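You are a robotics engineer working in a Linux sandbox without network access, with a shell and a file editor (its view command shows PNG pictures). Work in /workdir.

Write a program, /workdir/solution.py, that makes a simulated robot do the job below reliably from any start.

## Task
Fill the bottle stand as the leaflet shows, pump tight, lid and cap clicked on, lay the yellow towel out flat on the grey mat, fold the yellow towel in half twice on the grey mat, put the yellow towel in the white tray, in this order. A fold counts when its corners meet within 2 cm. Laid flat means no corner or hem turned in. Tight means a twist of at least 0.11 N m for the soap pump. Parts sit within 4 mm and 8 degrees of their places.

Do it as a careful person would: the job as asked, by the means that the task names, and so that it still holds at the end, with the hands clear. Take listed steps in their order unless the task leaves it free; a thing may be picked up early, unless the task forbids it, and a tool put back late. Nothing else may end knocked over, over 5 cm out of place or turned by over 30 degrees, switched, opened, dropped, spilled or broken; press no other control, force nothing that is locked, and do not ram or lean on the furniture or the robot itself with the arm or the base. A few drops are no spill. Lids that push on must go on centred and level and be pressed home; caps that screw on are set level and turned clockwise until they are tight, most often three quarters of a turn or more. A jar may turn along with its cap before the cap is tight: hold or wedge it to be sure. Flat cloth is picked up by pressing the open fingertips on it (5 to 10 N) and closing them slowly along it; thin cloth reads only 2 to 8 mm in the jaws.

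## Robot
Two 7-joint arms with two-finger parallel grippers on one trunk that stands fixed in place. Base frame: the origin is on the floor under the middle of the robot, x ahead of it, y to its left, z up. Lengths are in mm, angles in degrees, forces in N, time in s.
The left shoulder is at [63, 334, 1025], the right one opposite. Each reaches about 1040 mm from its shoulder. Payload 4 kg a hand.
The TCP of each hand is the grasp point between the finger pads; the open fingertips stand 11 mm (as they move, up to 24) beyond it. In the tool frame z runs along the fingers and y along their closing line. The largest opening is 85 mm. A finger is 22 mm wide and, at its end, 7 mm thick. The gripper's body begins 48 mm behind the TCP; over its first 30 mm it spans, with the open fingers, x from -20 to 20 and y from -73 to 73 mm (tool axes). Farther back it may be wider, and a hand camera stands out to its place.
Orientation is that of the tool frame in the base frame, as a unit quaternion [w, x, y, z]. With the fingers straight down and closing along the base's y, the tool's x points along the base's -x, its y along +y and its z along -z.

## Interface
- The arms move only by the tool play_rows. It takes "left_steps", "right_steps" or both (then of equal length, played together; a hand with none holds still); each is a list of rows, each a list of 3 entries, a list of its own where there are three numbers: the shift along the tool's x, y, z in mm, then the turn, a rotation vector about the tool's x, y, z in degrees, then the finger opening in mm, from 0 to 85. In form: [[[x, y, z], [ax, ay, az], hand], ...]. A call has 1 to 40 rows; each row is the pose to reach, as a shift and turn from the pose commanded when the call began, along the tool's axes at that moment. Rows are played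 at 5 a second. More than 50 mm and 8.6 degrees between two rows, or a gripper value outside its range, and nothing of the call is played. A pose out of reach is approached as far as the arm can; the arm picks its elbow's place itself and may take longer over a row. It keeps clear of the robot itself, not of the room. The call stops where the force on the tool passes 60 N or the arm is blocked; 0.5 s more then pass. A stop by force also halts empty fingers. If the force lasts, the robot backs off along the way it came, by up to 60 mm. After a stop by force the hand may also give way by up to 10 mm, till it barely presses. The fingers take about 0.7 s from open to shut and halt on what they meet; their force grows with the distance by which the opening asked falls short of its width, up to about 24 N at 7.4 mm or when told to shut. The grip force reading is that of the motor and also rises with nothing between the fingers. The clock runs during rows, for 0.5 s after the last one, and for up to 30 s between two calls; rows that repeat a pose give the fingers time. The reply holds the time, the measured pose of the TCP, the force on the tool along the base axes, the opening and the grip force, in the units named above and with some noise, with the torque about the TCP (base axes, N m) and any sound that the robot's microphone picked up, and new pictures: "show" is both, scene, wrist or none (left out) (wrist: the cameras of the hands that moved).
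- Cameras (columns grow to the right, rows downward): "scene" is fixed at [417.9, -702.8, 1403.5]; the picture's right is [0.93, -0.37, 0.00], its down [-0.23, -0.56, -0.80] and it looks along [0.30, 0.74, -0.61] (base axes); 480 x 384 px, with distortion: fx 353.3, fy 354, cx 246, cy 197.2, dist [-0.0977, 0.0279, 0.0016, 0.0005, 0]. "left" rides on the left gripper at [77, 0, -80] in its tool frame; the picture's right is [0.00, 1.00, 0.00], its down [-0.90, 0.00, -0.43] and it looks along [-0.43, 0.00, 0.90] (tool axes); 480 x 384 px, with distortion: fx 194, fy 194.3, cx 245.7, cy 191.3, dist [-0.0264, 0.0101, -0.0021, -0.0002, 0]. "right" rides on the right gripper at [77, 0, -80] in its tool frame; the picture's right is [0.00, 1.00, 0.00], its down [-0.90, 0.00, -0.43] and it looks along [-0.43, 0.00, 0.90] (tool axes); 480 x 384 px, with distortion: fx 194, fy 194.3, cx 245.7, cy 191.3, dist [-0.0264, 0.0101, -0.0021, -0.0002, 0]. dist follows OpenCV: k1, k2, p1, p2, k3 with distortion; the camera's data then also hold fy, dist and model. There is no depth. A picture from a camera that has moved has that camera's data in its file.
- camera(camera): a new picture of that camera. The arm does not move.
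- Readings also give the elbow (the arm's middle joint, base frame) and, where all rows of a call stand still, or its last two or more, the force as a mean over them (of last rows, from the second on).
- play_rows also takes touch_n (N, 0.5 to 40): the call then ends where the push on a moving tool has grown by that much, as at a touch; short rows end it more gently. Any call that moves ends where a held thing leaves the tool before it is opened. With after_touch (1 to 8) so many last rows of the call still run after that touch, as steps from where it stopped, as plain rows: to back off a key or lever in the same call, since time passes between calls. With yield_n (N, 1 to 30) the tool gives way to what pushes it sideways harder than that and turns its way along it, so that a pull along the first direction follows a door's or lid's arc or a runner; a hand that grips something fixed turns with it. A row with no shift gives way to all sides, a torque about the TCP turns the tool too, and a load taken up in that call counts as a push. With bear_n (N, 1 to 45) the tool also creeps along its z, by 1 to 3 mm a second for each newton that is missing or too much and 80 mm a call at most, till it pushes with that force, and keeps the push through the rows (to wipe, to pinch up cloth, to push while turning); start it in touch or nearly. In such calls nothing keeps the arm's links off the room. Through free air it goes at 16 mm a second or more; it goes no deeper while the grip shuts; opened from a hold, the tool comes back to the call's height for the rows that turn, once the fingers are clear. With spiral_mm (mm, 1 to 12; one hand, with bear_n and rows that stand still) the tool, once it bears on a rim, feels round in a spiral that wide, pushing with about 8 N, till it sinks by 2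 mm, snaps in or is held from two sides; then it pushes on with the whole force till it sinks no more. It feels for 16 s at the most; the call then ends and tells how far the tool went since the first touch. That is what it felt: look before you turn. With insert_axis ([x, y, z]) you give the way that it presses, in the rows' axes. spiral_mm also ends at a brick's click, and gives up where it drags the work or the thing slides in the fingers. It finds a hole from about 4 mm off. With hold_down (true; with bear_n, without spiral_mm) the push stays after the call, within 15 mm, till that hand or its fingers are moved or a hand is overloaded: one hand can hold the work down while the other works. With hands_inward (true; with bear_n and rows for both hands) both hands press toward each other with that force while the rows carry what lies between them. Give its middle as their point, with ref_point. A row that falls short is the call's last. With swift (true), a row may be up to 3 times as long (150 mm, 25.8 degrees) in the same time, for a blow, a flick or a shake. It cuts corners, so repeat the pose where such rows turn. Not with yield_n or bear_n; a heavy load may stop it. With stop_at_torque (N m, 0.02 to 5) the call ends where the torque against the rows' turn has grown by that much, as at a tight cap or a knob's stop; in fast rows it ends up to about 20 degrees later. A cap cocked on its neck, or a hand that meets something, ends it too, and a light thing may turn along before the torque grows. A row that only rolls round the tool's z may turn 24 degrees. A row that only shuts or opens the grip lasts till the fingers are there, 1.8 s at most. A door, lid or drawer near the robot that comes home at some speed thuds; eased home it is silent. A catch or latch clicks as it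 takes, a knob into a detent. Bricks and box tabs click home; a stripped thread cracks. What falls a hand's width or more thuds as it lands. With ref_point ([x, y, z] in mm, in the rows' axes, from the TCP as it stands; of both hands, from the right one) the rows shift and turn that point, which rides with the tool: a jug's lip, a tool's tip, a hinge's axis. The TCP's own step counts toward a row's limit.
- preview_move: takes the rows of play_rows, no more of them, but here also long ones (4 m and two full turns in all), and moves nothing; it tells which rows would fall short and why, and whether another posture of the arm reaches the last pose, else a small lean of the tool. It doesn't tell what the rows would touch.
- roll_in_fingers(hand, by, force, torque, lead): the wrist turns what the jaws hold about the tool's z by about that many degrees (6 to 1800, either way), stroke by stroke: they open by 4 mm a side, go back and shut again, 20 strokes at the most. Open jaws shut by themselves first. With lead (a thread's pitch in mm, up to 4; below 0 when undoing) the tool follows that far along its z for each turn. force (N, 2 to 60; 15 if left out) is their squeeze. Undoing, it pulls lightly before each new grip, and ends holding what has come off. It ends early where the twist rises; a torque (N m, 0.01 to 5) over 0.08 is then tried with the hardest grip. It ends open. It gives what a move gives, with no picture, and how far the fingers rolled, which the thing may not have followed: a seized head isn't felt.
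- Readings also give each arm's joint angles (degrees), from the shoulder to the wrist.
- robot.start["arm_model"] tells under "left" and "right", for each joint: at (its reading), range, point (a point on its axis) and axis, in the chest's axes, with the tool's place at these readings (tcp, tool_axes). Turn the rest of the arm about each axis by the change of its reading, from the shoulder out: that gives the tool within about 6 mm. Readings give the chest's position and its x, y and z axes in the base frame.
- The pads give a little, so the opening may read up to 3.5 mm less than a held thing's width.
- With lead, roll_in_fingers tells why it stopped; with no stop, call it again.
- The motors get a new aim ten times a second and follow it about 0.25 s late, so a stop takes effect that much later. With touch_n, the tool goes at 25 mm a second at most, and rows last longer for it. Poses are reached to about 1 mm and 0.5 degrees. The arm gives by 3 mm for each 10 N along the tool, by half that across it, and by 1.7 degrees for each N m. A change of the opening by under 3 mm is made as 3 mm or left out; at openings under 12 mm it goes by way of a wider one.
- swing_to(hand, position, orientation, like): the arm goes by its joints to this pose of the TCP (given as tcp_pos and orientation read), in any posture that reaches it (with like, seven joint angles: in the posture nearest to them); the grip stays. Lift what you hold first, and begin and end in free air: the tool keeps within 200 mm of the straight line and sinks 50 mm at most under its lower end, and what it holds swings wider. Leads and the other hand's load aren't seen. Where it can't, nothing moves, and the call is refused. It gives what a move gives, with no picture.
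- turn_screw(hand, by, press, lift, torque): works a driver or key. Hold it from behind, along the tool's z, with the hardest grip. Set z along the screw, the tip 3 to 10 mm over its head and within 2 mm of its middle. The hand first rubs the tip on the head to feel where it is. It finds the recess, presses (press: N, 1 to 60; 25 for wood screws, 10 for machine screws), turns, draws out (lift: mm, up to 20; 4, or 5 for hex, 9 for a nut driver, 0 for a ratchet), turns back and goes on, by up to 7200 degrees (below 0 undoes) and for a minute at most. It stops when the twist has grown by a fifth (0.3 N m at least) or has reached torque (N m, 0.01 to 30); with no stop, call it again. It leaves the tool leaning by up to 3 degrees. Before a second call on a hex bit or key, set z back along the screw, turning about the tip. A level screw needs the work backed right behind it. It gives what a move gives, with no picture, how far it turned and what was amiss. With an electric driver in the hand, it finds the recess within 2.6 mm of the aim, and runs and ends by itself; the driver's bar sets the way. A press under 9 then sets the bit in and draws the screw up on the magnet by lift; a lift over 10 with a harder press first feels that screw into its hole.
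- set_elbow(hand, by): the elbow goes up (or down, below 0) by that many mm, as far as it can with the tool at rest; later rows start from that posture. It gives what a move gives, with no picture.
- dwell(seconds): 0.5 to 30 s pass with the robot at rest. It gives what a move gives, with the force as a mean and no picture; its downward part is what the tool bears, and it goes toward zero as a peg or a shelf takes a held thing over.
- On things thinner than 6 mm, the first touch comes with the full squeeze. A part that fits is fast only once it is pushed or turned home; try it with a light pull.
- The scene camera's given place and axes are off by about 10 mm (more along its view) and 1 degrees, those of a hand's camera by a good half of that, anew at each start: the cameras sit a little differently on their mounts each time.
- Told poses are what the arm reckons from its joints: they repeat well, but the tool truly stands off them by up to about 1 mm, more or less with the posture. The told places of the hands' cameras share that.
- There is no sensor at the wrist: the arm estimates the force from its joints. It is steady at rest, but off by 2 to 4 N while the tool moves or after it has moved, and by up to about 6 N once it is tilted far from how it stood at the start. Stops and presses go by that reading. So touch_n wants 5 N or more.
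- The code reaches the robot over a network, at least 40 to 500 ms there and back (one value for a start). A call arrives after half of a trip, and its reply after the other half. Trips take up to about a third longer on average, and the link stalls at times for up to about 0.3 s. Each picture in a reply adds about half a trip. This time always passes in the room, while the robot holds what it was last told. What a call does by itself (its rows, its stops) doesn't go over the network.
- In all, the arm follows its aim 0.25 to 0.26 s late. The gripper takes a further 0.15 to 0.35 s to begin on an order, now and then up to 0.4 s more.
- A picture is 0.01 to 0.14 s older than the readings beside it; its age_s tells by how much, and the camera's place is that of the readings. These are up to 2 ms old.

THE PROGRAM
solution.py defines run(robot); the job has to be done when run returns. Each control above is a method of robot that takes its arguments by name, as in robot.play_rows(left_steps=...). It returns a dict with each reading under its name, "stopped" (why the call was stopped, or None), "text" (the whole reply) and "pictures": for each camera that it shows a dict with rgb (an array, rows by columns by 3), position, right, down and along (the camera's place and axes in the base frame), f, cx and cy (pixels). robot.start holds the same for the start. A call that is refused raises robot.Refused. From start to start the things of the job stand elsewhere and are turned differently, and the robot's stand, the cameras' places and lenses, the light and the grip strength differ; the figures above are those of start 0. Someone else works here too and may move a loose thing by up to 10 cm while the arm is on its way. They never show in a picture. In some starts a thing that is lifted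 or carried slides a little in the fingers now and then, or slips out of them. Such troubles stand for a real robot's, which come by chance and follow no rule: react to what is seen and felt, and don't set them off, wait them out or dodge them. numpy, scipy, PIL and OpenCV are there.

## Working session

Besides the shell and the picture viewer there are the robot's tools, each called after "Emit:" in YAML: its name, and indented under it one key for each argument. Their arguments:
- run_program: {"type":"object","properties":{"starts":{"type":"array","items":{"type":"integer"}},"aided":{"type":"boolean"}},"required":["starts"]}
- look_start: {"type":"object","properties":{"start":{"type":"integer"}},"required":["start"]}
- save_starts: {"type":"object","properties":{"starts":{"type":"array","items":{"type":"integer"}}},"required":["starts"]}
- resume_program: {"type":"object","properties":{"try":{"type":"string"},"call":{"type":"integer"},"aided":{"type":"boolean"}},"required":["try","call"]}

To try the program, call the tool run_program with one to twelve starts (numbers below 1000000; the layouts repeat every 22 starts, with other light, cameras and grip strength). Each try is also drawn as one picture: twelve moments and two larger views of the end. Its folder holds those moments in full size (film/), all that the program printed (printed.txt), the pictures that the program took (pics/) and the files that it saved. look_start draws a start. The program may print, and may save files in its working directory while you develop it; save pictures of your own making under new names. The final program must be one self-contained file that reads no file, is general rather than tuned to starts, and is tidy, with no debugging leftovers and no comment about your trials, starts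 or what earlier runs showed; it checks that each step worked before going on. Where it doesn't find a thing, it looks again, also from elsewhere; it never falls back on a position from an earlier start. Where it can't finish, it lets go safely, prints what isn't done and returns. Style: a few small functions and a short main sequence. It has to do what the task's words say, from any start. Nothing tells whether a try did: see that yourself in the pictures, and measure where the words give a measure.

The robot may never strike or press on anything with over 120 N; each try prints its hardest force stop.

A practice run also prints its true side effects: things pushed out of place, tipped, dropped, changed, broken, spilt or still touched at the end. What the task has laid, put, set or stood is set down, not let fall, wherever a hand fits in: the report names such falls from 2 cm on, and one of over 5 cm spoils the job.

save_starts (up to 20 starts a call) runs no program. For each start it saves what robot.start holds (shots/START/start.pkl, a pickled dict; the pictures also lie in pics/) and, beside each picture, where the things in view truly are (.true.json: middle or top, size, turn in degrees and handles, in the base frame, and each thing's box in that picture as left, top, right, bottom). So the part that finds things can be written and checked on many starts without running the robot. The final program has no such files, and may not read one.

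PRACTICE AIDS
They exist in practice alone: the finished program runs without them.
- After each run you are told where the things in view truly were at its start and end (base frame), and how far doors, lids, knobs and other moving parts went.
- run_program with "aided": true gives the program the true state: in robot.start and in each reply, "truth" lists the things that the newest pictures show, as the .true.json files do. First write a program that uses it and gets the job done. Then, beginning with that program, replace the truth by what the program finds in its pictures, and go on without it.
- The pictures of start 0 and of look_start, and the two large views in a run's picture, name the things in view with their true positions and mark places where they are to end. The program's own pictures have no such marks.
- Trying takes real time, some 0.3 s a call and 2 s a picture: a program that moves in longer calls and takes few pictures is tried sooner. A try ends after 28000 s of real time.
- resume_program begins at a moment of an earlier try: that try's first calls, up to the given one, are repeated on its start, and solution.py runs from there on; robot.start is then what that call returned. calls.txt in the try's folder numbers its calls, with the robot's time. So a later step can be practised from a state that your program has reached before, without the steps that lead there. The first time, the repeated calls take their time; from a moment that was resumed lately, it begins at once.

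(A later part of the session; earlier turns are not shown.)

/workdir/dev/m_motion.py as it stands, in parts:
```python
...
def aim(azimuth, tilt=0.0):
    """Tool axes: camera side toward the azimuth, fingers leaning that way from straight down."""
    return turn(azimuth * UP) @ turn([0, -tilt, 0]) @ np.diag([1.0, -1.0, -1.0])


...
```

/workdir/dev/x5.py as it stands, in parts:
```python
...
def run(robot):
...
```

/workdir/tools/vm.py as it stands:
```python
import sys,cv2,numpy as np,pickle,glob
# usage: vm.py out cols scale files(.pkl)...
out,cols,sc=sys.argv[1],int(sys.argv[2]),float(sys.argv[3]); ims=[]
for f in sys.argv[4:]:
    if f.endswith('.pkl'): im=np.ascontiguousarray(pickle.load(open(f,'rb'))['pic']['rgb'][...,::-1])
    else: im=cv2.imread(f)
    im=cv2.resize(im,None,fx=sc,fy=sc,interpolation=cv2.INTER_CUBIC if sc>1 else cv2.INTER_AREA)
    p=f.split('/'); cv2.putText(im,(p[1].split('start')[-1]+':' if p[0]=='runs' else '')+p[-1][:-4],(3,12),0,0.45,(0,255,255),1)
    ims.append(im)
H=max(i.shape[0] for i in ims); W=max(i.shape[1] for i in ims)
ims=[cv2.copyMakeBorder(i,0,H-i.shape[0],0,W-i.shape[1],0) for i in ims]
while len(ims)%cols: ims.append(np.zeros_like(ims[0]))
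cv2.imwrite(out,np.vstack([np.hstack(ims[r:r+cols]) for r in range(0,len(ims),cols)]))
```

Emit:
run_program:
  starts: [13,20,10,3,35,42,32,25,57,64,54,47]
  aided: true

```text
start 13: the program ran to its end; ended at 98 s after 44 calls; force stops 0; side effects: none; picture: runs/011_start13/film.png
truly, at the start (base frame, mm): soap bottle middle [733.0, 566.0, 791.0], turned 163.0 degrees; freshener jar middle [637.0, 527.0, 767.0], turned -73.0 degrees; gargle bottle middle [529.0, 321.0, 784.0], turned -83.0 degrees; soap pump middle [633.0, 380.0, 752.0], turned 160.0 degrees; vented lid middle [535.0, 403.0, 749.0], turned -63.0 degrees; dosing cap middle [544.0, 491.0, 752.0], turned -68.0 degrees; yellow towel middle [917.0, -174.0, 758.0], its own corners [[895.0, -190.0, 743.0], [928.0, -275.0, 745.0], [980.0, -52.0, 745.0], [783.0, -84.0, 747.0]], 37% lying open; grey mat top [715.0, 90.0, 744.0], turned -90.0 degrees; white tray top [634.0, -249.0, 744.0], turned -87.0 degrees; white tray middle [634.0, -249.0, 752.0], turned -87.0 degrees; pump holder middle [672.0, 355.0, 791.0], turned -96.0 degrees
truly, at the end (base frame, mm): soap bottle middle [733.0, 566.0, 791.0], turned 163.0 degrees; freshener jar middle [637.0, 527.0, 767.0], turned -73.0 degrees; gargle bottle middle [529.0, 321.0, 784.0], turned -83.0 degrees; soap pump middle [633.0, 380.0, 752.0], turned 160.0 degrees; vented lid middle [535.0, 403.0, 749.0], turned -63.0 degrees; dosing cap middle [544.0, 491.0, 752.0], turned -68.0 degrees; yellow towel middle [582.0, 10.0, 756.0], its own corners [[526.0, -59.0, 747.0], [500.0, -57.0, 746.0], [501.0, -68.0, 752.0], [508.0, -53.0, 764.0]], 27% lying open; grey mat top [715.0, 90.0, 744.0], turned -90.0 degrees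; white tray top [634.0, -249.0, 744.0], turned -87.0 degrees; white tray middle [634.0, -249.0, 752.0], turned -87.0 degrees; pump holder middle [672.0, 355.0, 791.0], turned -96.0 degrees; bottle stand middle [760.0, 413.0, 753.0], turned -90.0 degrees

start 20: the program ran to its end; ended at 104 s after 44 calls; force stops 0; side effects: none; picture: runs/011_start20/film.png
truly, at the start (base frame, mm): soap bottle middle [664.0, 638.0, 791.0], turned -83.0 degrees; freshener jar middle [527.0, 492.0, 767.0], turned -163.0 degrees; gargle bottle middle [520.0, 322.0, 784.0], turned -77.0 degrees; soap pump middle [642.0, 421.0, 752.0], turned -58.0 degrees; vented lid middle [621.0, 497.0, 749.0], turned -159.0 degrees; dosing cap middle [651.0, 317.0, 752.0], turned 21.0 degrees; yellow towel middle [914.0, -174.0, 758.0], its own corners [[890.0, -198.0, 743.0], [932.0, -279.0, 744.0], [967.0, -53.0, 743.0], [771.0, -90.0, 749.0]], 37% lying open; grey mat top [715.0, 90.0, 744.0], turned -90.0 degrees; white tray top [640.0, -234.0, 744.0], turned -89.0 degrees; pump holder middle [659.0, 419.0, 791.0], turned -90.0 degrees; white tray middle [640.0, -234.0, 752.0], turned -89.0 degrees; bottle stand middle [760.0, 413.0, 753.0], turned -90.0 degrees
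truly, at the end (base frame, mm): soap bottle middle [664.0, 638.0, 791.0], turned -83.0 degrees; freshener jar middle [527.0, 492.0, 767.0], turned -163.0 degrees; gargle bottle middle [520.0, 322.0, 784.0], turned -77.0 degrees; soap pump middle [642.0, 421.0, 752.0], turned -58.0 degrees; vented lid middle [621.0, 497.0, 749.0], turned -159.0 degrees; dosing cap middle [651.0, 317.0, 752.0], turned 21.0 degrees; yellow towel middle [576.0, -4.0, 756.0], its own corners [[514.0, -54.0, 745.0], [485.0, -53.0, 742.0], [494.0, -86.0, 743.0], [513.0, -85.0, 755.0]], 29% lying open; grey mat top [715.0, 90.0, 744.0], turned -90.0 degrees; white tray top [640.0, -234.0, 744.0], turned -89.0 degrees; white tray middle [640.0, -234.0, 752.0], turned -89.0 degrees; pump holder middle [659.0, 419.0, 791.0], turned -90.0 degrees; bottle stand middle [760.0, 413.0, 753.0], turned -90.0 degrees

start 10: the program ran to its end; ended at 141 s after 59 calls; force stops 0; side effects: none; picture: runs/011_start10/film.png
truly, at the start (base frame, mm): soap bottle middle [694.0, 632.0, 791.0], turned -168.0 degrees; freshener jar middle [594.0, 623.0, 767.0], turned -23.0 degrees; gargle bottle middle [660.0, 328.0, 784.0], turned -90.0 degrees; soap pump middle [653.0, 480.0, 752.0], turned 164.0 degrees; vented lid middle [560.0, 431.0, 749.0], turned -89.0 degrees; dosing cap middle [572.0, 360.0, 752.0], turned 174.0 degrees; yellow towel middle [917.0, -198.0, 759.0], its own corners [[884.0, -223.0, 743.0], [926.0, -299.0, 743.0], [996.0, -85.0, 745.0], [785.0, -95.0, 749.0]], 37% lying open; grey mat top [715.0, 90.0, 744.0], turned -90.0 degrees; white tray top [645.0, -245.0, 744.0], turned -90.0 degrees; white tray middle [645.0, -245.0, 752.0], turned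 -90.0 degrees; pump holder middle [652.0, 395.0, 791.0], turned -86.0 degrees
truly, at the end (base frame, mm): soap bottle middle [694.0, 632.0, 791.0], turned -168.0 degrees; freshener jar middle [594.0, 623.0, 767.0], turned -23.0 degrees; gargle bottle middle [660.0, 328.0, 784.0], turned -90.0 degrees; soap pump middle [653.0, 480.0, 752.0], turned 164.0 degrees; vented lid middle [560.0, 431.0, 749.0], turned -89.0 degrees; dosing cap middle [572.0, 360.0, 752.0], turned 174.0 degrees; yellow towel middle [901.0, -228.0, 759.0], its own corners [[840.0, -276.0, 743.0], [930.0, -310.0, 743.0], [1008.0, -312.0, 750.0], [838.0, -119.0, 743.0]], 33% lying open; white tray top [645.0, -245.0, 744.0], turned -90.0 degrees; white tray middle [645.0, -245.0, 752.0], turned -90.0 degrees; pump holder middle [652.0, 395.0, 791.0], turned -86.0 degrees; bottle stand middle [760.0, 413.0, 753.0], turned -90.0 degrees

start 3: the program ran to its end; ended at 141 s after 62 calls; force stops 0; side effects: none; picture: runs/011_start3/film.png
truly, at the start (base frame, mm): soap bottle middle [681.0, 643.0, 791.0], turned 97.0 degrees; freshener jar middle [547.0, 464.0, 767.0], turned 97.0 degrees; gargle bottle middle [639.0, 309.0, 784.0], turned -121.0 degrees; soap pump middle [632.0, 415.0, 752.0], turned -64.0 degrees; vented lid middle [557.0, 321.0, 749.0], turned -113.0 degrees; dosing cap middle [671.0, 530.0, 752.0], turned 136.0 degrees; yellow towel middle [937.0, -196.0, 757.0], its own corners [[906.0, -217.0, 743.0], [943.0, -298.0, 744.0], [1008.0, -88.0, 743.0], [791.0, -118.0, 744.0]], 40% lying open; grey mat top [715.0, 90.0, 744.0], turned -90.0 degrees; white tray top [637.0, -268.0, 744.0], turned -94.0 degrees; pump holder middle [658.0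, 411.0, 791.0], turned -93.0 degrees; white tray middle [637.0, -268.0, 752.0], turned -94.0 degrees; bottle stand middle [760.0, 413.0, 753.0], turned -90.0 degrees
truly, at the end (base frame, mm): soap bottle middle [681.0, 643.0, 791.0], turned 97.0 degrees; freshener jar middle [547.0, 464.0, 767.0], turned 97.0 degrees; gargle bottle middle [639.0, 309.0, 784.0], turned -121.0 degrees; soap pump middle [632.0, 415.0, 752.0], turned -64.0 degrees; vented lid middle [557.0, 321.0, 749.0], turned -113.0 degrees; dosing cap middle [671.0, 530.0, 752.0], turned 136.0 degrees; yellow towel middle [688.0, 118.0, 753.0], its own corners [[570.0, -58.0, 747.0], [676.0, 198.0, 752.0], [768.0, 191.0, 747.0], [749.0, 118.0, 747.0]], 58% lying open; grey mat top [715.0, 90.0, 744.0], turned -90.0 degrees; pump holder middle [658.0, 411.0, 791.0], turned -93.0 degrees; bottle stand middle [760.0, 413.0, 753.0], turned -90.0 degrees; white tray middle [637.0, -268.0, 752.0], turned -94.0 degrees

start 35: the program ran to its end; ended at 102 s after 44 calls; force stops 0; side effects: none; picture: runs/011_start35/film.png
truly, at the start (base frame, mm): soap bottle middle [732.0, 566.0, 791.0], turned 163.0 degrees; freshener jar middle [636.0, 527.0, 767.0], turned -73.0 degrees; gargle bottle middle [529.0, 321.0, 784.0], turned -83.0 degrees; soap pump middle [633.0, 380.0, 752.0], turned 160.0 degrees; vented lid middle [535.0, 403.0, 749.0], turned -63.0 degrees; dosing cap middle [544.0, 491.0, 752.0], turned -68.0 degrees; yellow towel middle [917.0, -173.0, 758.0], its own corners [[895.0, -190.0, 743.0], [928.0, -275.0, 745.0], [980.0, -51.0, 745.0], [783.0, -84.0, 747.0]], 37% lying open; grey mat top [715.0, 90.0, 744.0], turned -90.0 degrees; white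 tray top [634.0, -249.0, 744.0], turned -87.0 degrees; pump holder middle [672.0, 355.0, 791.0], turned -96.0 degrees; white tray middle [634.0, -249.0, 752.0], turned -87.0 degrees
truly, at the end (base frame, mm): soap bottle middle [732.0, 566.0, 791.0], turned 163.0 degrees; freshener jar middle [636.0, 527.0, 767.0], turned -73.0 degrees; gargle bottle middle [527.0, 322.0, 784.0], turned -83.0 degrees; soap pump middle [633.0, 380.0, 752.0], turned 160.0 degrees; vented lid middle [535.0, 403.0, 749.0], turned -63.0 degrees; dosing cap middle [544.0, 491.0, 752.0], turned -68.0 degrees; yellow towel middle [601.0, 3.0, 762.0], its own corners [[535.0, -65.0, 747.0], [595.0, -66.0, 762.0], [586.0, -71.0, 764.0], [533.0, -54.0, 781.0]], 22% lying open; grey mat top [715.0, 90.0, 744.0], turned -90.0 degrees; white tray top [634.0, -249.0, 744.0], turned -87.0 degrees; white tray middle [634.0, -249.0, 752.0], turned -87.0 degrees; pump holder middle [672.0, 355.0, 791.0], turned -96.0 degrees; bottle stand middle [760.0, 413.0, 753.0], turned -90.0 degrees

start 42: the program ran to its end; ended at 147 s after 63 calls; force stops 0; side effects: none; picture: runs/011_start42/film.png
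truly, at the start (base frame, mm): soap bottle middle [664.0, 638.0, 791.0], turned -83.0 degrees; freshener jar middle [527.0, 492.0, 767.0], turned -163.0 degrees; gargle bottle middle [520.0, 322.0, 784.0], turned -77.0 degrees; soap pump middle [642.0, 420.0, 752.0], turned -58.0 degrees; vented lid middle [622.0, 496.0, 749.0], turned -159.0 degrees; dosing cap middle [651.0, 317.0, 752.0], turned 21.0 degrees; yellow towel middle [914.0, -174.0, 758.0], its own corners [[890.0, -198.0, 743.0], [932.0, -279.0, 744.0], [967.0, -53.0, 743.0], [771.0, -91.0, 749.0]], 37% lying open; grey mat top [715.0, 90.0, 744.0], turned -90.0 degrees; white tray top [640.0, -234.0, 744.0], turned -89.0 degrees; white tray middle [640.0, -234.0, 752.0], turned -89.0 degrees; pump holder middle [659.0, 419.0, 791.0], turned -90.0 degrees
truly, at the end (base frame, mm): soap bottle middle [664.0, 638.0, 791.0], turned -83.0 degrees; freshener jar middle [527.0, 492.0, 767.0], turned -163.0 degrees; gargle bottle middle [520.0, 322.0, 784.0], turned -77.0 degrees; soap pump middle [642.0, 420.0, 752.0], turned -58.0 degrees; vented lid middle [622.0, 496.0, 749.0], turned -159.0 degrees; dosing cap middle [651.0, 317.0, 752.0], turned 21.0 degrees; yellow towel middle [755.0, -29.0, 760.0], its own corners [[798.0, -88.0, 760.0], [785.0, -87.0, 747.0], [753.0, -98.0, 778.0], [802.0, -131.0, 752.0]], 26% lying open; grey mat top [715.0, 90.0, 744.0], turned -90.0 degrees; white tray top [640.0, -234.0, 744.0], turned -89.0 degrees; white tray middle [640.0, -234.0, 752.0], turned -89.0 degrees; pump holder middle [659.0, 419.0, 791.0], turned -90.0 degrees; bottle stand middle [760.0, 413.0, 753.0], turned -90.0 degrees

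start 32: the program ran to its end; ended at 103 s after 45 calls; force stops 0; side effects: none; picture: runs/011_start32/film.png
truly, at the start (base frame, mm): soap bottle middle [694.0, 632.0, 791.0], turned -168.0 degrees; freshener jar middle [594.0, 623.0, 767.0], turned -23.0 degrees; gargle bottle middle [660.0, 328.0, 784.0], turned -90.0 degrees; soap pump middle [653.0, 480.0, 752.0], turned 164.0 degrees; vented lid middle [560.0, 431.0, 749.0], turned -89.0 degrees; dosing cap middle [572.0, 360.0, 752.0], turned 174.0 degrees; yellow towel middle [917.0, -198.0, 759.0], its own corners [[884.0, -223.0, 743.0], [926.0, -299.0, 743.0], [996.0, -85.0, 745.0], [785.0, -95.0, 749.0]], 37% lying open; grey mat top [715.0, 90.0, 744.0], turned -90.0 degrees; white tray top [645.0, -245.0, 744.0], turned -90.0 degrees; white tray middle [645.0, -245.0, 752.0], turned -90.0 degrees; pump holder middle [652.0, 395.0, 791.0], turned -86.0 degrees; bottle stand middle [760.0, 413.0, 753.0], turned -90.0 degrees
truly, at the end (base frame, mm): soap bottle middle [694.0, 632.0, 791.0], turned -168.0 degrees; freshener jar middle [594.0, 623.0, 767.0], turned -23.0 degrees; gargle bottle middle [660.0, 328.0, 784.0], turned -90.0 degrees; soap pump middle [653.0, 480.0, 752.0], turned 164.0 degrees; vented lid middle [560.0, 431.0, 749.0], turned -89.0 degrees; dosing cap middle [572.0, 360.0, 752.0], turned 174.0 degrees; yellow towel middle [784.0, -10.0, 756.0], its own corners [[856.0, -74.0, 747.0], [835.0, -77.0, 747.0], [847.0, -89.0, 761.0], [859.0, -102.0, 747.0]], 28% lying open; grey mat top [715.0, 90.0, 744.0], turned -90.0 degrees; white tray top [645.0, -245.0, 744.0], turned -90.0 degrees; white tray middle [645.0, -245.0, 752.0], turned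 -90.0 degrees; pump holder middle [652.0, 395.0, 791.0], turned -86.0 degrees; bottle stand middle [760.0, 413.0, 753.0], turned -90.0 degrees

start 25: the program ran to its end; ended at 103 s after 45 calls; force stops 0; side effects: none; picture: runs/011_start25/film.png
truly, at the start (base frame, mm): soap bottle middle [681.0, 643.0, 791.0], turned 97.0 degrees; freshener jar middle [547.0, 464.0, 767.0], turned 97.0 degrees; gargle bottle middle [639.0, 309.0, 784.0], turned -121.0 degrees; soap pump middle [632.0, 415.0, 752.0], turned -64.0 degrees; vented lid middle [557.0, 321.0, 749.0], turned -113.0 degrees; dosing cap middle [671.0, 530.0, 752.0], turned 136.0 degrees; yellow towel middle [937.0, -196.0, 757.0], its own corners [[906.0, -217.0, 743.0], [943.0, -298.0, 744.0], [1008.0, -88.0, 743.0], [791.0, -118.0, 744.0]], 40% lying open; grey mat top [715.0, 90.0, 744.0], turned -90.0 degrees; white tray top [637.0, -268.0, 744.0], turned -94.0 degrees; white tray middle [637.0, -268.0, 752.0], turned -94.0 degrees; pump holder middle [658.0, 411.0, 791.0], turned -93.0 degrees; bottle stand middle [760.0, 413.0, 753.0], turned -90.0 degrees
truly, at the end (base frame, mm): soap bottle middle [681.0, 643.0, 791.0], turned 97.0 degrees; freshener jar middle [547.0, 464.0, 767.0], turned 97.0 degrees; gargle bottle middle [639.0, 309.0, 784.0], turned -121.0 degrees; soap pump middle [632.0, 415.0, 752.0], turned -64.0 degrees; vented lid middle [557.0, 321.0, 749.0], turned -113.0 degrees; dosing cap middle [671.0, 530.0, 752.0], turned 136.0 degrees; yellow towel middle [777.0, 27.0, 755.0], its own corners [[819.0, -72.0, 753.0], [832.0, -79.0, 747.0], [898.0, 151.0, 747.0], [796.0, -100.0, 770.0]], 38% lying open; grey mat top [715.0, 90.0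, 744.0], turned -90.0 degrees; white tray top [637.0, -268.0, 744.0], turned -94.0 degrees; pump holder middle [658.0, 411.0, 791.0], turned -93.0 degrees; white tray middle [637.0, -268.0, 752.0], turned -94.0 degrees; bottle stand middle [760.0, 413.0, 753.0], turned -90.0 degrees

start 57: the program ran to its end; ended at 73 s after 32 calls; force stops 0; side effects: none; picture: runs/011_start57/film.png
truly, at the start (base frame, mm): soap bottle middle [733.0, 566.0, 791.0], turned 163.0 degrees; freshener jar middle [637.0, 527.0, 767.0], turned -73.0 degrees; gargle bottle middle [529.0, 321.0, 784.0], turned -83.0 degrees; soap pump middle [633.0, 380.0, 752.0], turned 160.0 degrees; vented lid middle [535.0, 403.0, 749.0], turned -63.0 degrees; dosing cap middle [544.0, 491.0, 752.0], turned -68.0 degrees; yellow towel middle [917.0, -174.0, 758.0], its own corners [[895.0, -190.0, 743.0], [928.0, -275.0, 745.0], [980.0, -52.0, 745.0], [783.0, -84.0, 747.0]], 37% lying open; grey mat top [715.0, 90.0, 744.0], turned -90.0 degrees; white tray top [634.0, -249.0, 744.0], turned -87.0 degrees; pump holder middle [672.0, 355.0, 791.0], turned -96.0 degrees; white tray middle [634.0, -249.0, 752.0], turned -87.0 degrees; bottle stand middle [760.0, 413.0, 753.0], turned -90.0 degrees
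truly, at the end (base frame, mm): freshener jar middle [637.0, 527.0, 767.0], turned -73.0 degrees; gargle bottle middle [529.0, 321.0, 784.0], turned -83.0 degrees; soap pump middle [633.0, 380.0, 752.0], turned 160.0 degrees; vented lid middle [535.0, 403.0, 749.0], turned -63.0 degrees; dosing cap middle [544.0, 491.0, 752.0], turned -68.0 degrees; yellow towel middle [686.0, 175.0, 751.0], its own corners [[547.0, 245.0, 755.0], [729.0, 119.0, 759.0], [838.0, 248.0, 750.0], [541.0, 258.0, 751.0]], 50% lying open; grey mat top [715.0, 90.0, 744.0], turned -90.0 degrees; white tray top [634.0, -249.0, 744.0], turned -87.0 degrees; pump holder middle [672.0, 355.0, 791.0], turned -96.0 degrees; white tray middle [634.0, -249.0, 752.0], turned -87.0 degrees; bottle stand middle [760.0, 413.0, 753.0], turned -90.0 degrees

start 64: the program ran to its end; ended at 80 s after 32 calls; force stops 0; side effects: none; picture: runs/011_start64/film.png
truly, at the start (base frame, mm): soap bottle middle [664.0, 638.0, 791.0], turned -83.0 degrees; freshener jar middle [527.0, 492.0, 767.0], turned -163.0 degrees; gargle bottle middle [520.0, 322.0, 784.0], turned -77.0 degrees; soap pump middle [642.0, 421.0, 752.0], turned -58.0 degrees; vented lid middle [621.0, 497.0, 749.0], turned -159.0 degrees; dosing cap middle [651.0, 317.0, 752.0], turned 21.0 degrees; yellow towel middle [914.0, -174.0, 758.0], its own corners [[890.0, -198.0, 743.0], [932.0, -279.0, 744.0], [967.0, -53.0, 743.0], [771.0, -90.0, 749.0]], 37% lying open; grey mat top [715.0, 90.0, 744.0], turned -90.0 degrees; white tray top [640.0, -234.0, 744.0], turned -89.0 degrees; pump holder middle [659.0, 419.0, 791.0], turned -90.0 degrees; white tray middle [640.0, -234.0, 752.0], turned -89.0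 degrees; bottle stand middle [760.0, 413.0, 753.0], turned -90.0 degrees
truly, at the end (base frame, mm): soap bottle middle [664.0, 638.0, 791.0], turned -83.0 degrees; freshener jar middle [527.0, 492.0, 767.0], turned -163.0 degrees; gargle bottle middle [520.0, 322.0, 784.0], turned -77.0 degrees; soap pump middle [642.0, 421.0, 752.0], turned -58.0 degrees; vented lid middle [621.0, 497.0, 749.0], turned -159.0 degrees; dosing cap middle [651.0, 317.0, 752.0], turned 21.0 degrees; yellow towel middle [686.0, 173.0, 753.0], its own corners [[611.0, 151.0, 758.0], [689.0, 139.0, 758.0], [836.0, 247.0, 752.0], [541.0, 249.0, 750.0]], 46% lying open; grey mat top [715.0, 90.0, 744.0], turned -90.0 degrees; white tray top [640.0, -234.0, 744.0], turned -89.0 degrees; pump holder middle [659.0, 419.0, 791.0], turned -90.0 degrees; white tray middle [640.0, -234.0, 752.0], turned -89.0 degrees; bottle stand middle [760.0, 413.0, 753.0], turned -90.0 degrees

start 54: the program ran to its end; ended at 117 s after 48 calls; force stops 0; side effects: none; picture: runs/011_start54/film.png
truly, at the start (base frame, mm): soap bottle middle [695.0, 632.0, 791.0], turned -168.0 degrees; freshener jar middle [594.0, 623.0, 767.0], turned -24.0 degrees; gargle bottle middle [660.0, 328.0, 784.0], turned -90.0 degrees; soap pump middle [653.0, 480.0, 752.0], turned 164.0 degrees; vented lid middle [560.0, 431.0, 749.0], turned -89.0 degrees; dosing cap middle [572.0, 360.0, 752.0], turned 174.0 degrees; yellow towel middle [917.0, -198.0, 759.0], its own corners [[883.0, -223.0, 743.0], [926.0, -299.0, 743.0], [996.0, -85.0, 745.0], [785.0, -95.0, 749.0]], 37% lying open; grey mat top [715.0, 90.0, 744.0], turned -90.0 degrees; white tray top [645.0, -245.0, 744.0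], turned -90.0 degrees; white tray middle [645.0, -245.0, 752.0], turned -90.0 degrees
truly, at the end (base frame, mm): soap bottle middle [695.0, 632.0, 791.0], turned -168.0 degrees; freshener jar middle [594.0, 623.0, 767.0], turned -24.0 degrees; gargle bottle middle [660.0, 328.0, 784.0], turned -90.0 degrees; soap pump middle [653.0, 480.0, 752.0], turned 164.0 degrees; vented lid middle [560.0, 431.0, 749.0], turned -89.0 degrees; dosing cap middle [572.0, 360.0, 752.0], turned 174.0 degrees; yellow towel middle [570.0, -12.0, 757.0], its own corners [[508.0, -89.0, 743.0], [486.0, -82.0, 744.0], [496.0, -101.0, 785.0], [489.0, 67.0, 743.0]], 30% lying open; grey mat top [715.0, 90.0, 744.0], turned -90.0 degrees; white tray top [645.0, -245.0, 744.0], turned -90.0 degrees; white tray middle [645.0, -245.0, 752.0], turned -90.0 degrees; pump holder middle [652.0, 395.0, 791.0], turned -86.0 degrees; bottle stand middle [760.0, 413.0, 753.0], turned -90.0 degrees

start 47: the program ran to its end; ended at 146 s after 63 calls; force stops 0; side effects: none; picture: runs/011_start47/film.png
truly, at the start (base frame, mm): soap bottle middle [681.0, 643.0, 791.0], turned 97.0 degrees; freshener jar middle [547.0, 464.0, 767.0], turned 97.0 degrees; gargle bottle middle [639.0, 309.0, 784.0], turned -121.0 degrees; soap pump middle [632.0, 415.0, 752.0], turned -64.0 degrees; vented lid middle [557.0, 321.0, 749.0], turned -113.0 degrees; dosing cap middle [671.0, 530.0, 752.0], turned 136.0 degrees; yellow towel middle [937.0, -196.0, 757.0], its own corners [[906.0, -217.0, 743.0], [943.0, -298.0, 744.0], [1008.0, -88.0, 743.0], [791.0, -118.0, 744.0]], 40% lying open; grey mat top [715.0, 90.0, 744.0], turned -90.0 degrees; white tray top [637.0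, -268.0, 744.0], turned -94.0 degrees; pump holder middle [658.0, 411.0, 791.0], turned -93.0 degrees; white tray middle [637.0, -268.0, 752.0], turned -94.0 degrees; bottle stand middle [760.0, 413.0, 753.0], turned -90.0 degrees
truly, at the end (base frame, mm): soap bottle middle [681.0, 643.0, 791.0], turned 97.0 degrees; freshener jar middle [547.0, 464.0, 767.0], turned 97.0 degrees; gargle bottle middle [639.0, 309.0, 784.0], turned -121.0 degrees; soap pump middle [632.0, 415.0, 752.0], turned -64.0 degrees; vented lid middle [557.0, 321.0, 749.0], turned -113.0 degrees; dosing cap middle [671.0, 530.0, 752.0], turned 136.0 degrees; yellow towel middle [593.0, 106.0, 763.0], its own corners [[557.0, -21.0, 747.0], [606.0, 89.0, 773.0], [520.0, 42.0, 752.0], [602.0, 27.0, 754.0]], 24% lying open; grey mat top [715.0, 90.0, 744.0], turned -90.0 degrees; white tray top [637.0, -268.0, 744.0], turned -94.0 degrees; pump holder middle [658.0, 411.0, 791.0], turned -93.0 degrees; bottle stand middle [760.0, 413.0, 753.0], turned -90.0 degrees; white tray middle [637.0, -268.0, 752.0], turned -94.0 degrees
```

```bash
cd /workdir; for s in 13 20 10 3 35 42 32 25 57 64 54 47; do echo "== $s: $(grep -c 'TRUTH dragged' runs/011_start$s/log.txt) $(grep 'TRUTH dragged' runs/011_start$s/log.txt | sed 's/.*\]\], //' | tr '\n' ' ')"; grep -v '^#' runs/011_start$s/log.txt | sed -n '/^MODE/,$p' | grep -E '^(MODE|PINCH|F1|F2)' | tr '\n' ' ' | sed "s/\.0\b//g;s/'//g"; echo; done
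python3 - <<'E'
import glob,subprocess
fs=[]
for s in [13,20,35,42,32,25,57,64,54]:
    v=sorted(glob.glob(f'runs/011_start{s}/v/*.pkl'))
    fs+= v[-2:] if s in (57,64) else v[-5:-3]+v[-3:-2]+v[-1:]
subprocess.run(['python3','tools/vm.py','viz/a.png','8','0.52']+fs)
E
```

```text
== 13: 2 0.97, 754.0) 0.97, 756.0) 
MODE 1 4 0 PINCH {left: 4.1, right: 4.9} F1 [[-14, -4, 12], [-26, 5, 5]] F2MODE 70 34 45 PINCH {right: 8.1} F2 [[17, 0, -5], [-9, 2, -6], [-8, -9, -0], [-1, 6, 12]] 
== 20: 2 0.96, 756.0) 0.98, 754.0) 
MODE 1 11 0 PINCH {left: 3.7, right: 4.1} F1 [[41, -17, 18], [65, -12, 14]] F2MODE 45 44 45 PINCH {right: 8.5} F2 [[12, 16, -1], [-16, 16, -4], [-8, -16, -3], [12, -16, 9]] 
== 10: 3 0.53, 799.0) 0.52, 798.0) 0.53, 797.0) 
MODE 1 -2 0 PINCH {left: 0, right: 0} F1 [[266, -19, -7], [90, -26, 6]] F2MODE 70 54 20 PINCH {right: 4.8} F2 [[-64, -22, -2], [26, -56, -2], [104, -58, 5], [-66, 135, -2]] 
== 3: 3 0.93, 771.0) 0.88, 769.0) 0.44, 784.0) 
MODE 4 26 0 PINCH {left: 4.5, right: 5.6} F1 [[19, 73, 0], [106, 256, 5]] F2MODE 45 34 20 PINCH {right: 0} F2 [[-121, -170, -1], [-15, 86, 4], [77, 79, -1], [58, 6, -1]] 
== 35: 2 0.95, 753.0) 0.97, 755.0) 
MODE 4 36 0 PINCH {left: 3.6, right: 6.4} F1 [[40, 0, 12], [57, 7, 12]] F2MODE 70 44 45 PINCH {right: 7.6} F2 [[-27, -1, -16], [33, -2, -2], [24, -7, 0], [-29, 10, 18]] 
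== 42: 3 0.96, 757.0) 0.88, 762.0) 0.88, 771.0) 
MODE 2 34 1 PINCH {left: 4.8, right: 4.4} F1 [[14, -3, 31], [3, -1, 24]] F2MODE 45 54 45 PINCH {left: 10} F2 [[14, 13, 1], [0, 14, -12], [-32, 3, 19], [18, -30, -7]] 
== 32: 2 0.96, 759.0) 0.97, 753.0) 
MODE 2 44 1 PINCH {left: 4.4, right: 4.8} F1 [[11, -2, 15], [22, 4, 10]] F2MODE 70 34 20 PINCH {left: 7.6} F2 [[7, 12, -4], [-14, 8, -4], [-2, -4, 10], [10, -16, -4]] 
== 25: 2 0.97, 753.0) 0.98, 755.0) 
MODE 2 26 1 PINCH {left: 2.8, right: 3.1} F1 [[-19, -3, 12], [-14, 7, 9]] F2MODE 45 44 20 PINCH {left: 4.5} F2 [[-17, -47, -1], [-4, -54, -7], [62, 176, -7], [-40, -75, 16]] 
== 57: 2 0.97, 754.0) 0.98, 756.0) 
MODE 3 60 0 PINCH {left: 4.8} F1 [[-109, -129, 9], [6, -13, 4]] 
== 64: 2 0.96, 754.0) 0.98, 753.0) 
MODE 3 130 0 PINCH {left: 4.4} F1 [[-147, -108, 6], [70, -98, 8]] 
== 54: 2 0.93, 766.0) 0.98, 755.0) 
MODE 1 4 1 PINCH {left: 4, right: 4} F1 [[-10, -4, 16], [-23, 7, 5]] F2MODE 70 44 20 PINCH {right: 5} F2 [[13, -38, -11], [-9, -31, -10], [1, -50, 31], [-6, 118, -11]] 
== 47: 3 0.94, 770.0) 0.91, 770.0) 0.75, 771.0) 
MODE 2 34 0 PINCH {left: 6.7, right: 0} F1 [[-24, -63, 2], [-124, -146, -23]] F2MODE 45 54 20 PINCH {left: 8.4} F2 [[-14, -55, -10], [35, 55, 16], [-51, 8, -4], [31, -7, -2]] 
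```

View /workdir/viz/a.png

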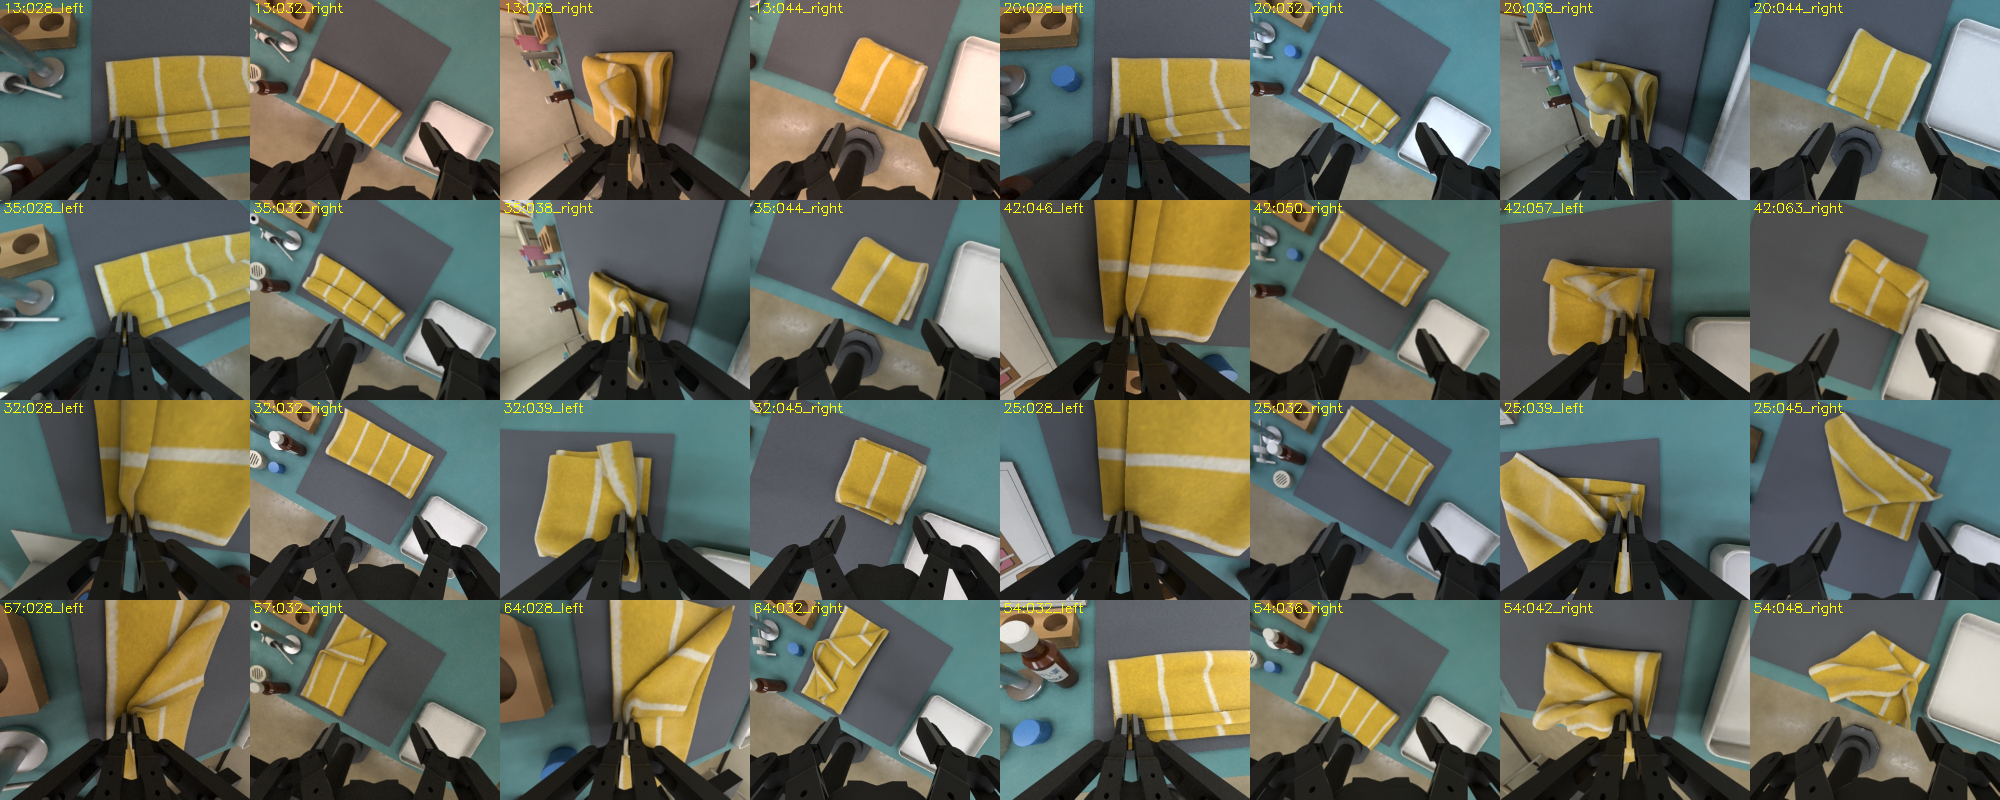

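```bash
cd /workdir
for s in 10 3 42 47; do echo == $s; grep -v '^#' runs/011_start$s/log.txt | sed '/^MODE/,$d' | cut -c1-150; grep -h STOP runs/011_start$s/log.txt | sed 's/|.*STOP/STOP/' | cut -c1-160; done
python3 - <<'E'
import glob,subprocess
fs=[]
for s in [10,3,42,47]:
    v=sorted(glob.glob(f'runs/011_start{s}/v/*.pkl'))
    fs+= v[:3]
subprocess.run(['python3','tools/vm.py','viz/a.png','6','0.66']+fs)
E
```

```text
== 10
PINCH {'right': 2.0}
TRUTH dragged ([[839, -260, 743], [924, -300, 747], [1016, -73, 743], [746, -43, 747]], 0.53, 799.0)
PINCH {'left': 0.0, 'right': 3.5}
TRUTH dragged ([[841, -270, 743], [925, -301, 750], [1016, -72, 743], [750, -40, 748]], 0.52, 798.0)
PINCH {'left': 0.0, 'right': 6.8}
TRUTH dragged ([[844, -271, 743], [928, -304, 750], [1016, -71, 743], [750, -50, 750]], 0.53, 797.0)
PINCH {'left': 0.0, 'right': 5.3}
#7 t=28.1 rt=66 play_rows {} STOP stopped in row 6 (right hand): the held thing left the tool; the commanded pose is now the measured one stopped in row 6 (righ
== 3
PINCH {'right': 4.5}
TRUTH dragged ([[552, -57, 747], [844, -63, 747], [830, 248, 747], [553, 183, 747]], 0.93, 771.0)
PINCH {'left': 6.6, 'right': 3.8}
TRUTH dragged ([[534, -20, 753], [823, -32, 747], [816, 284, 747], [615, 146, 747]], 0.88, 769.0)
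PINCH {'left': 3.8, 'right': 4.5}
TRUTH dragged ([[522, 11, 748], [773, 109, 747], [786, 164, 749], [687, 182, 747]], 0.44, 784.0)
PINCH {'left': 3.1, 'right': 2.8}
#41 t=103.5 rt=427 play_rows {} STOP stopped in row 3 (left hand): the arm was blocked (hand on the other arm); the commanded pose is now the measured one left 
#45 t=119.6 rt=491 play_rows {} STOP stopped in row 10 (right hand): the held thing left the tool; the commanded pose is now the measured one stops so far: 1 st
== 42
PINCH {'right': 4.4}
TRUTH dragged ([[563, -60, 747], [853, -55, 747], [828, 256, 752], [533, 236, 750]], 0.96, 757.0)
PINCH {'left': 4.4, 'right': 4.8}
TRUTH dragged ([[537, -55, 747], [778, -65, 747], [784, 250, 747], [540, 247, 750]], 0.88, 762.0)
PINCH {'left': 4.4, 'right': 4.8}
TRUTH dragged ([[540, -62, 748], [775, -65, 747], [801, 250, 747], [537, 234, 747]], 0.88, 771.0)
PINCH {'left': 4.4, 'right': 4.4}
== 47
PINCH {'right': 4.0}
TRUTH dragged ([[553, -56, 747], [845, -62, 747], [831, 249, 747], [549, 195, 747]], 0.94, 770.0)
PINCH {'left': 3.6, 'right': 7.1}
TRUTH dragged ([[529, -32, 747], [820, -36, 747], [817, 280, 747], [581, 179, 747]], 0.91, 770.0)
PINCH {'left': 6.7, 'right': 5.2}
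TRUTH dragged ([[535, -19, 747], [821, 36, 747], [733, 238, 747], [626, 101, 747]], 0.75, 771.0)
PINCH {'left': 3.6, 'right': 3.6}
```

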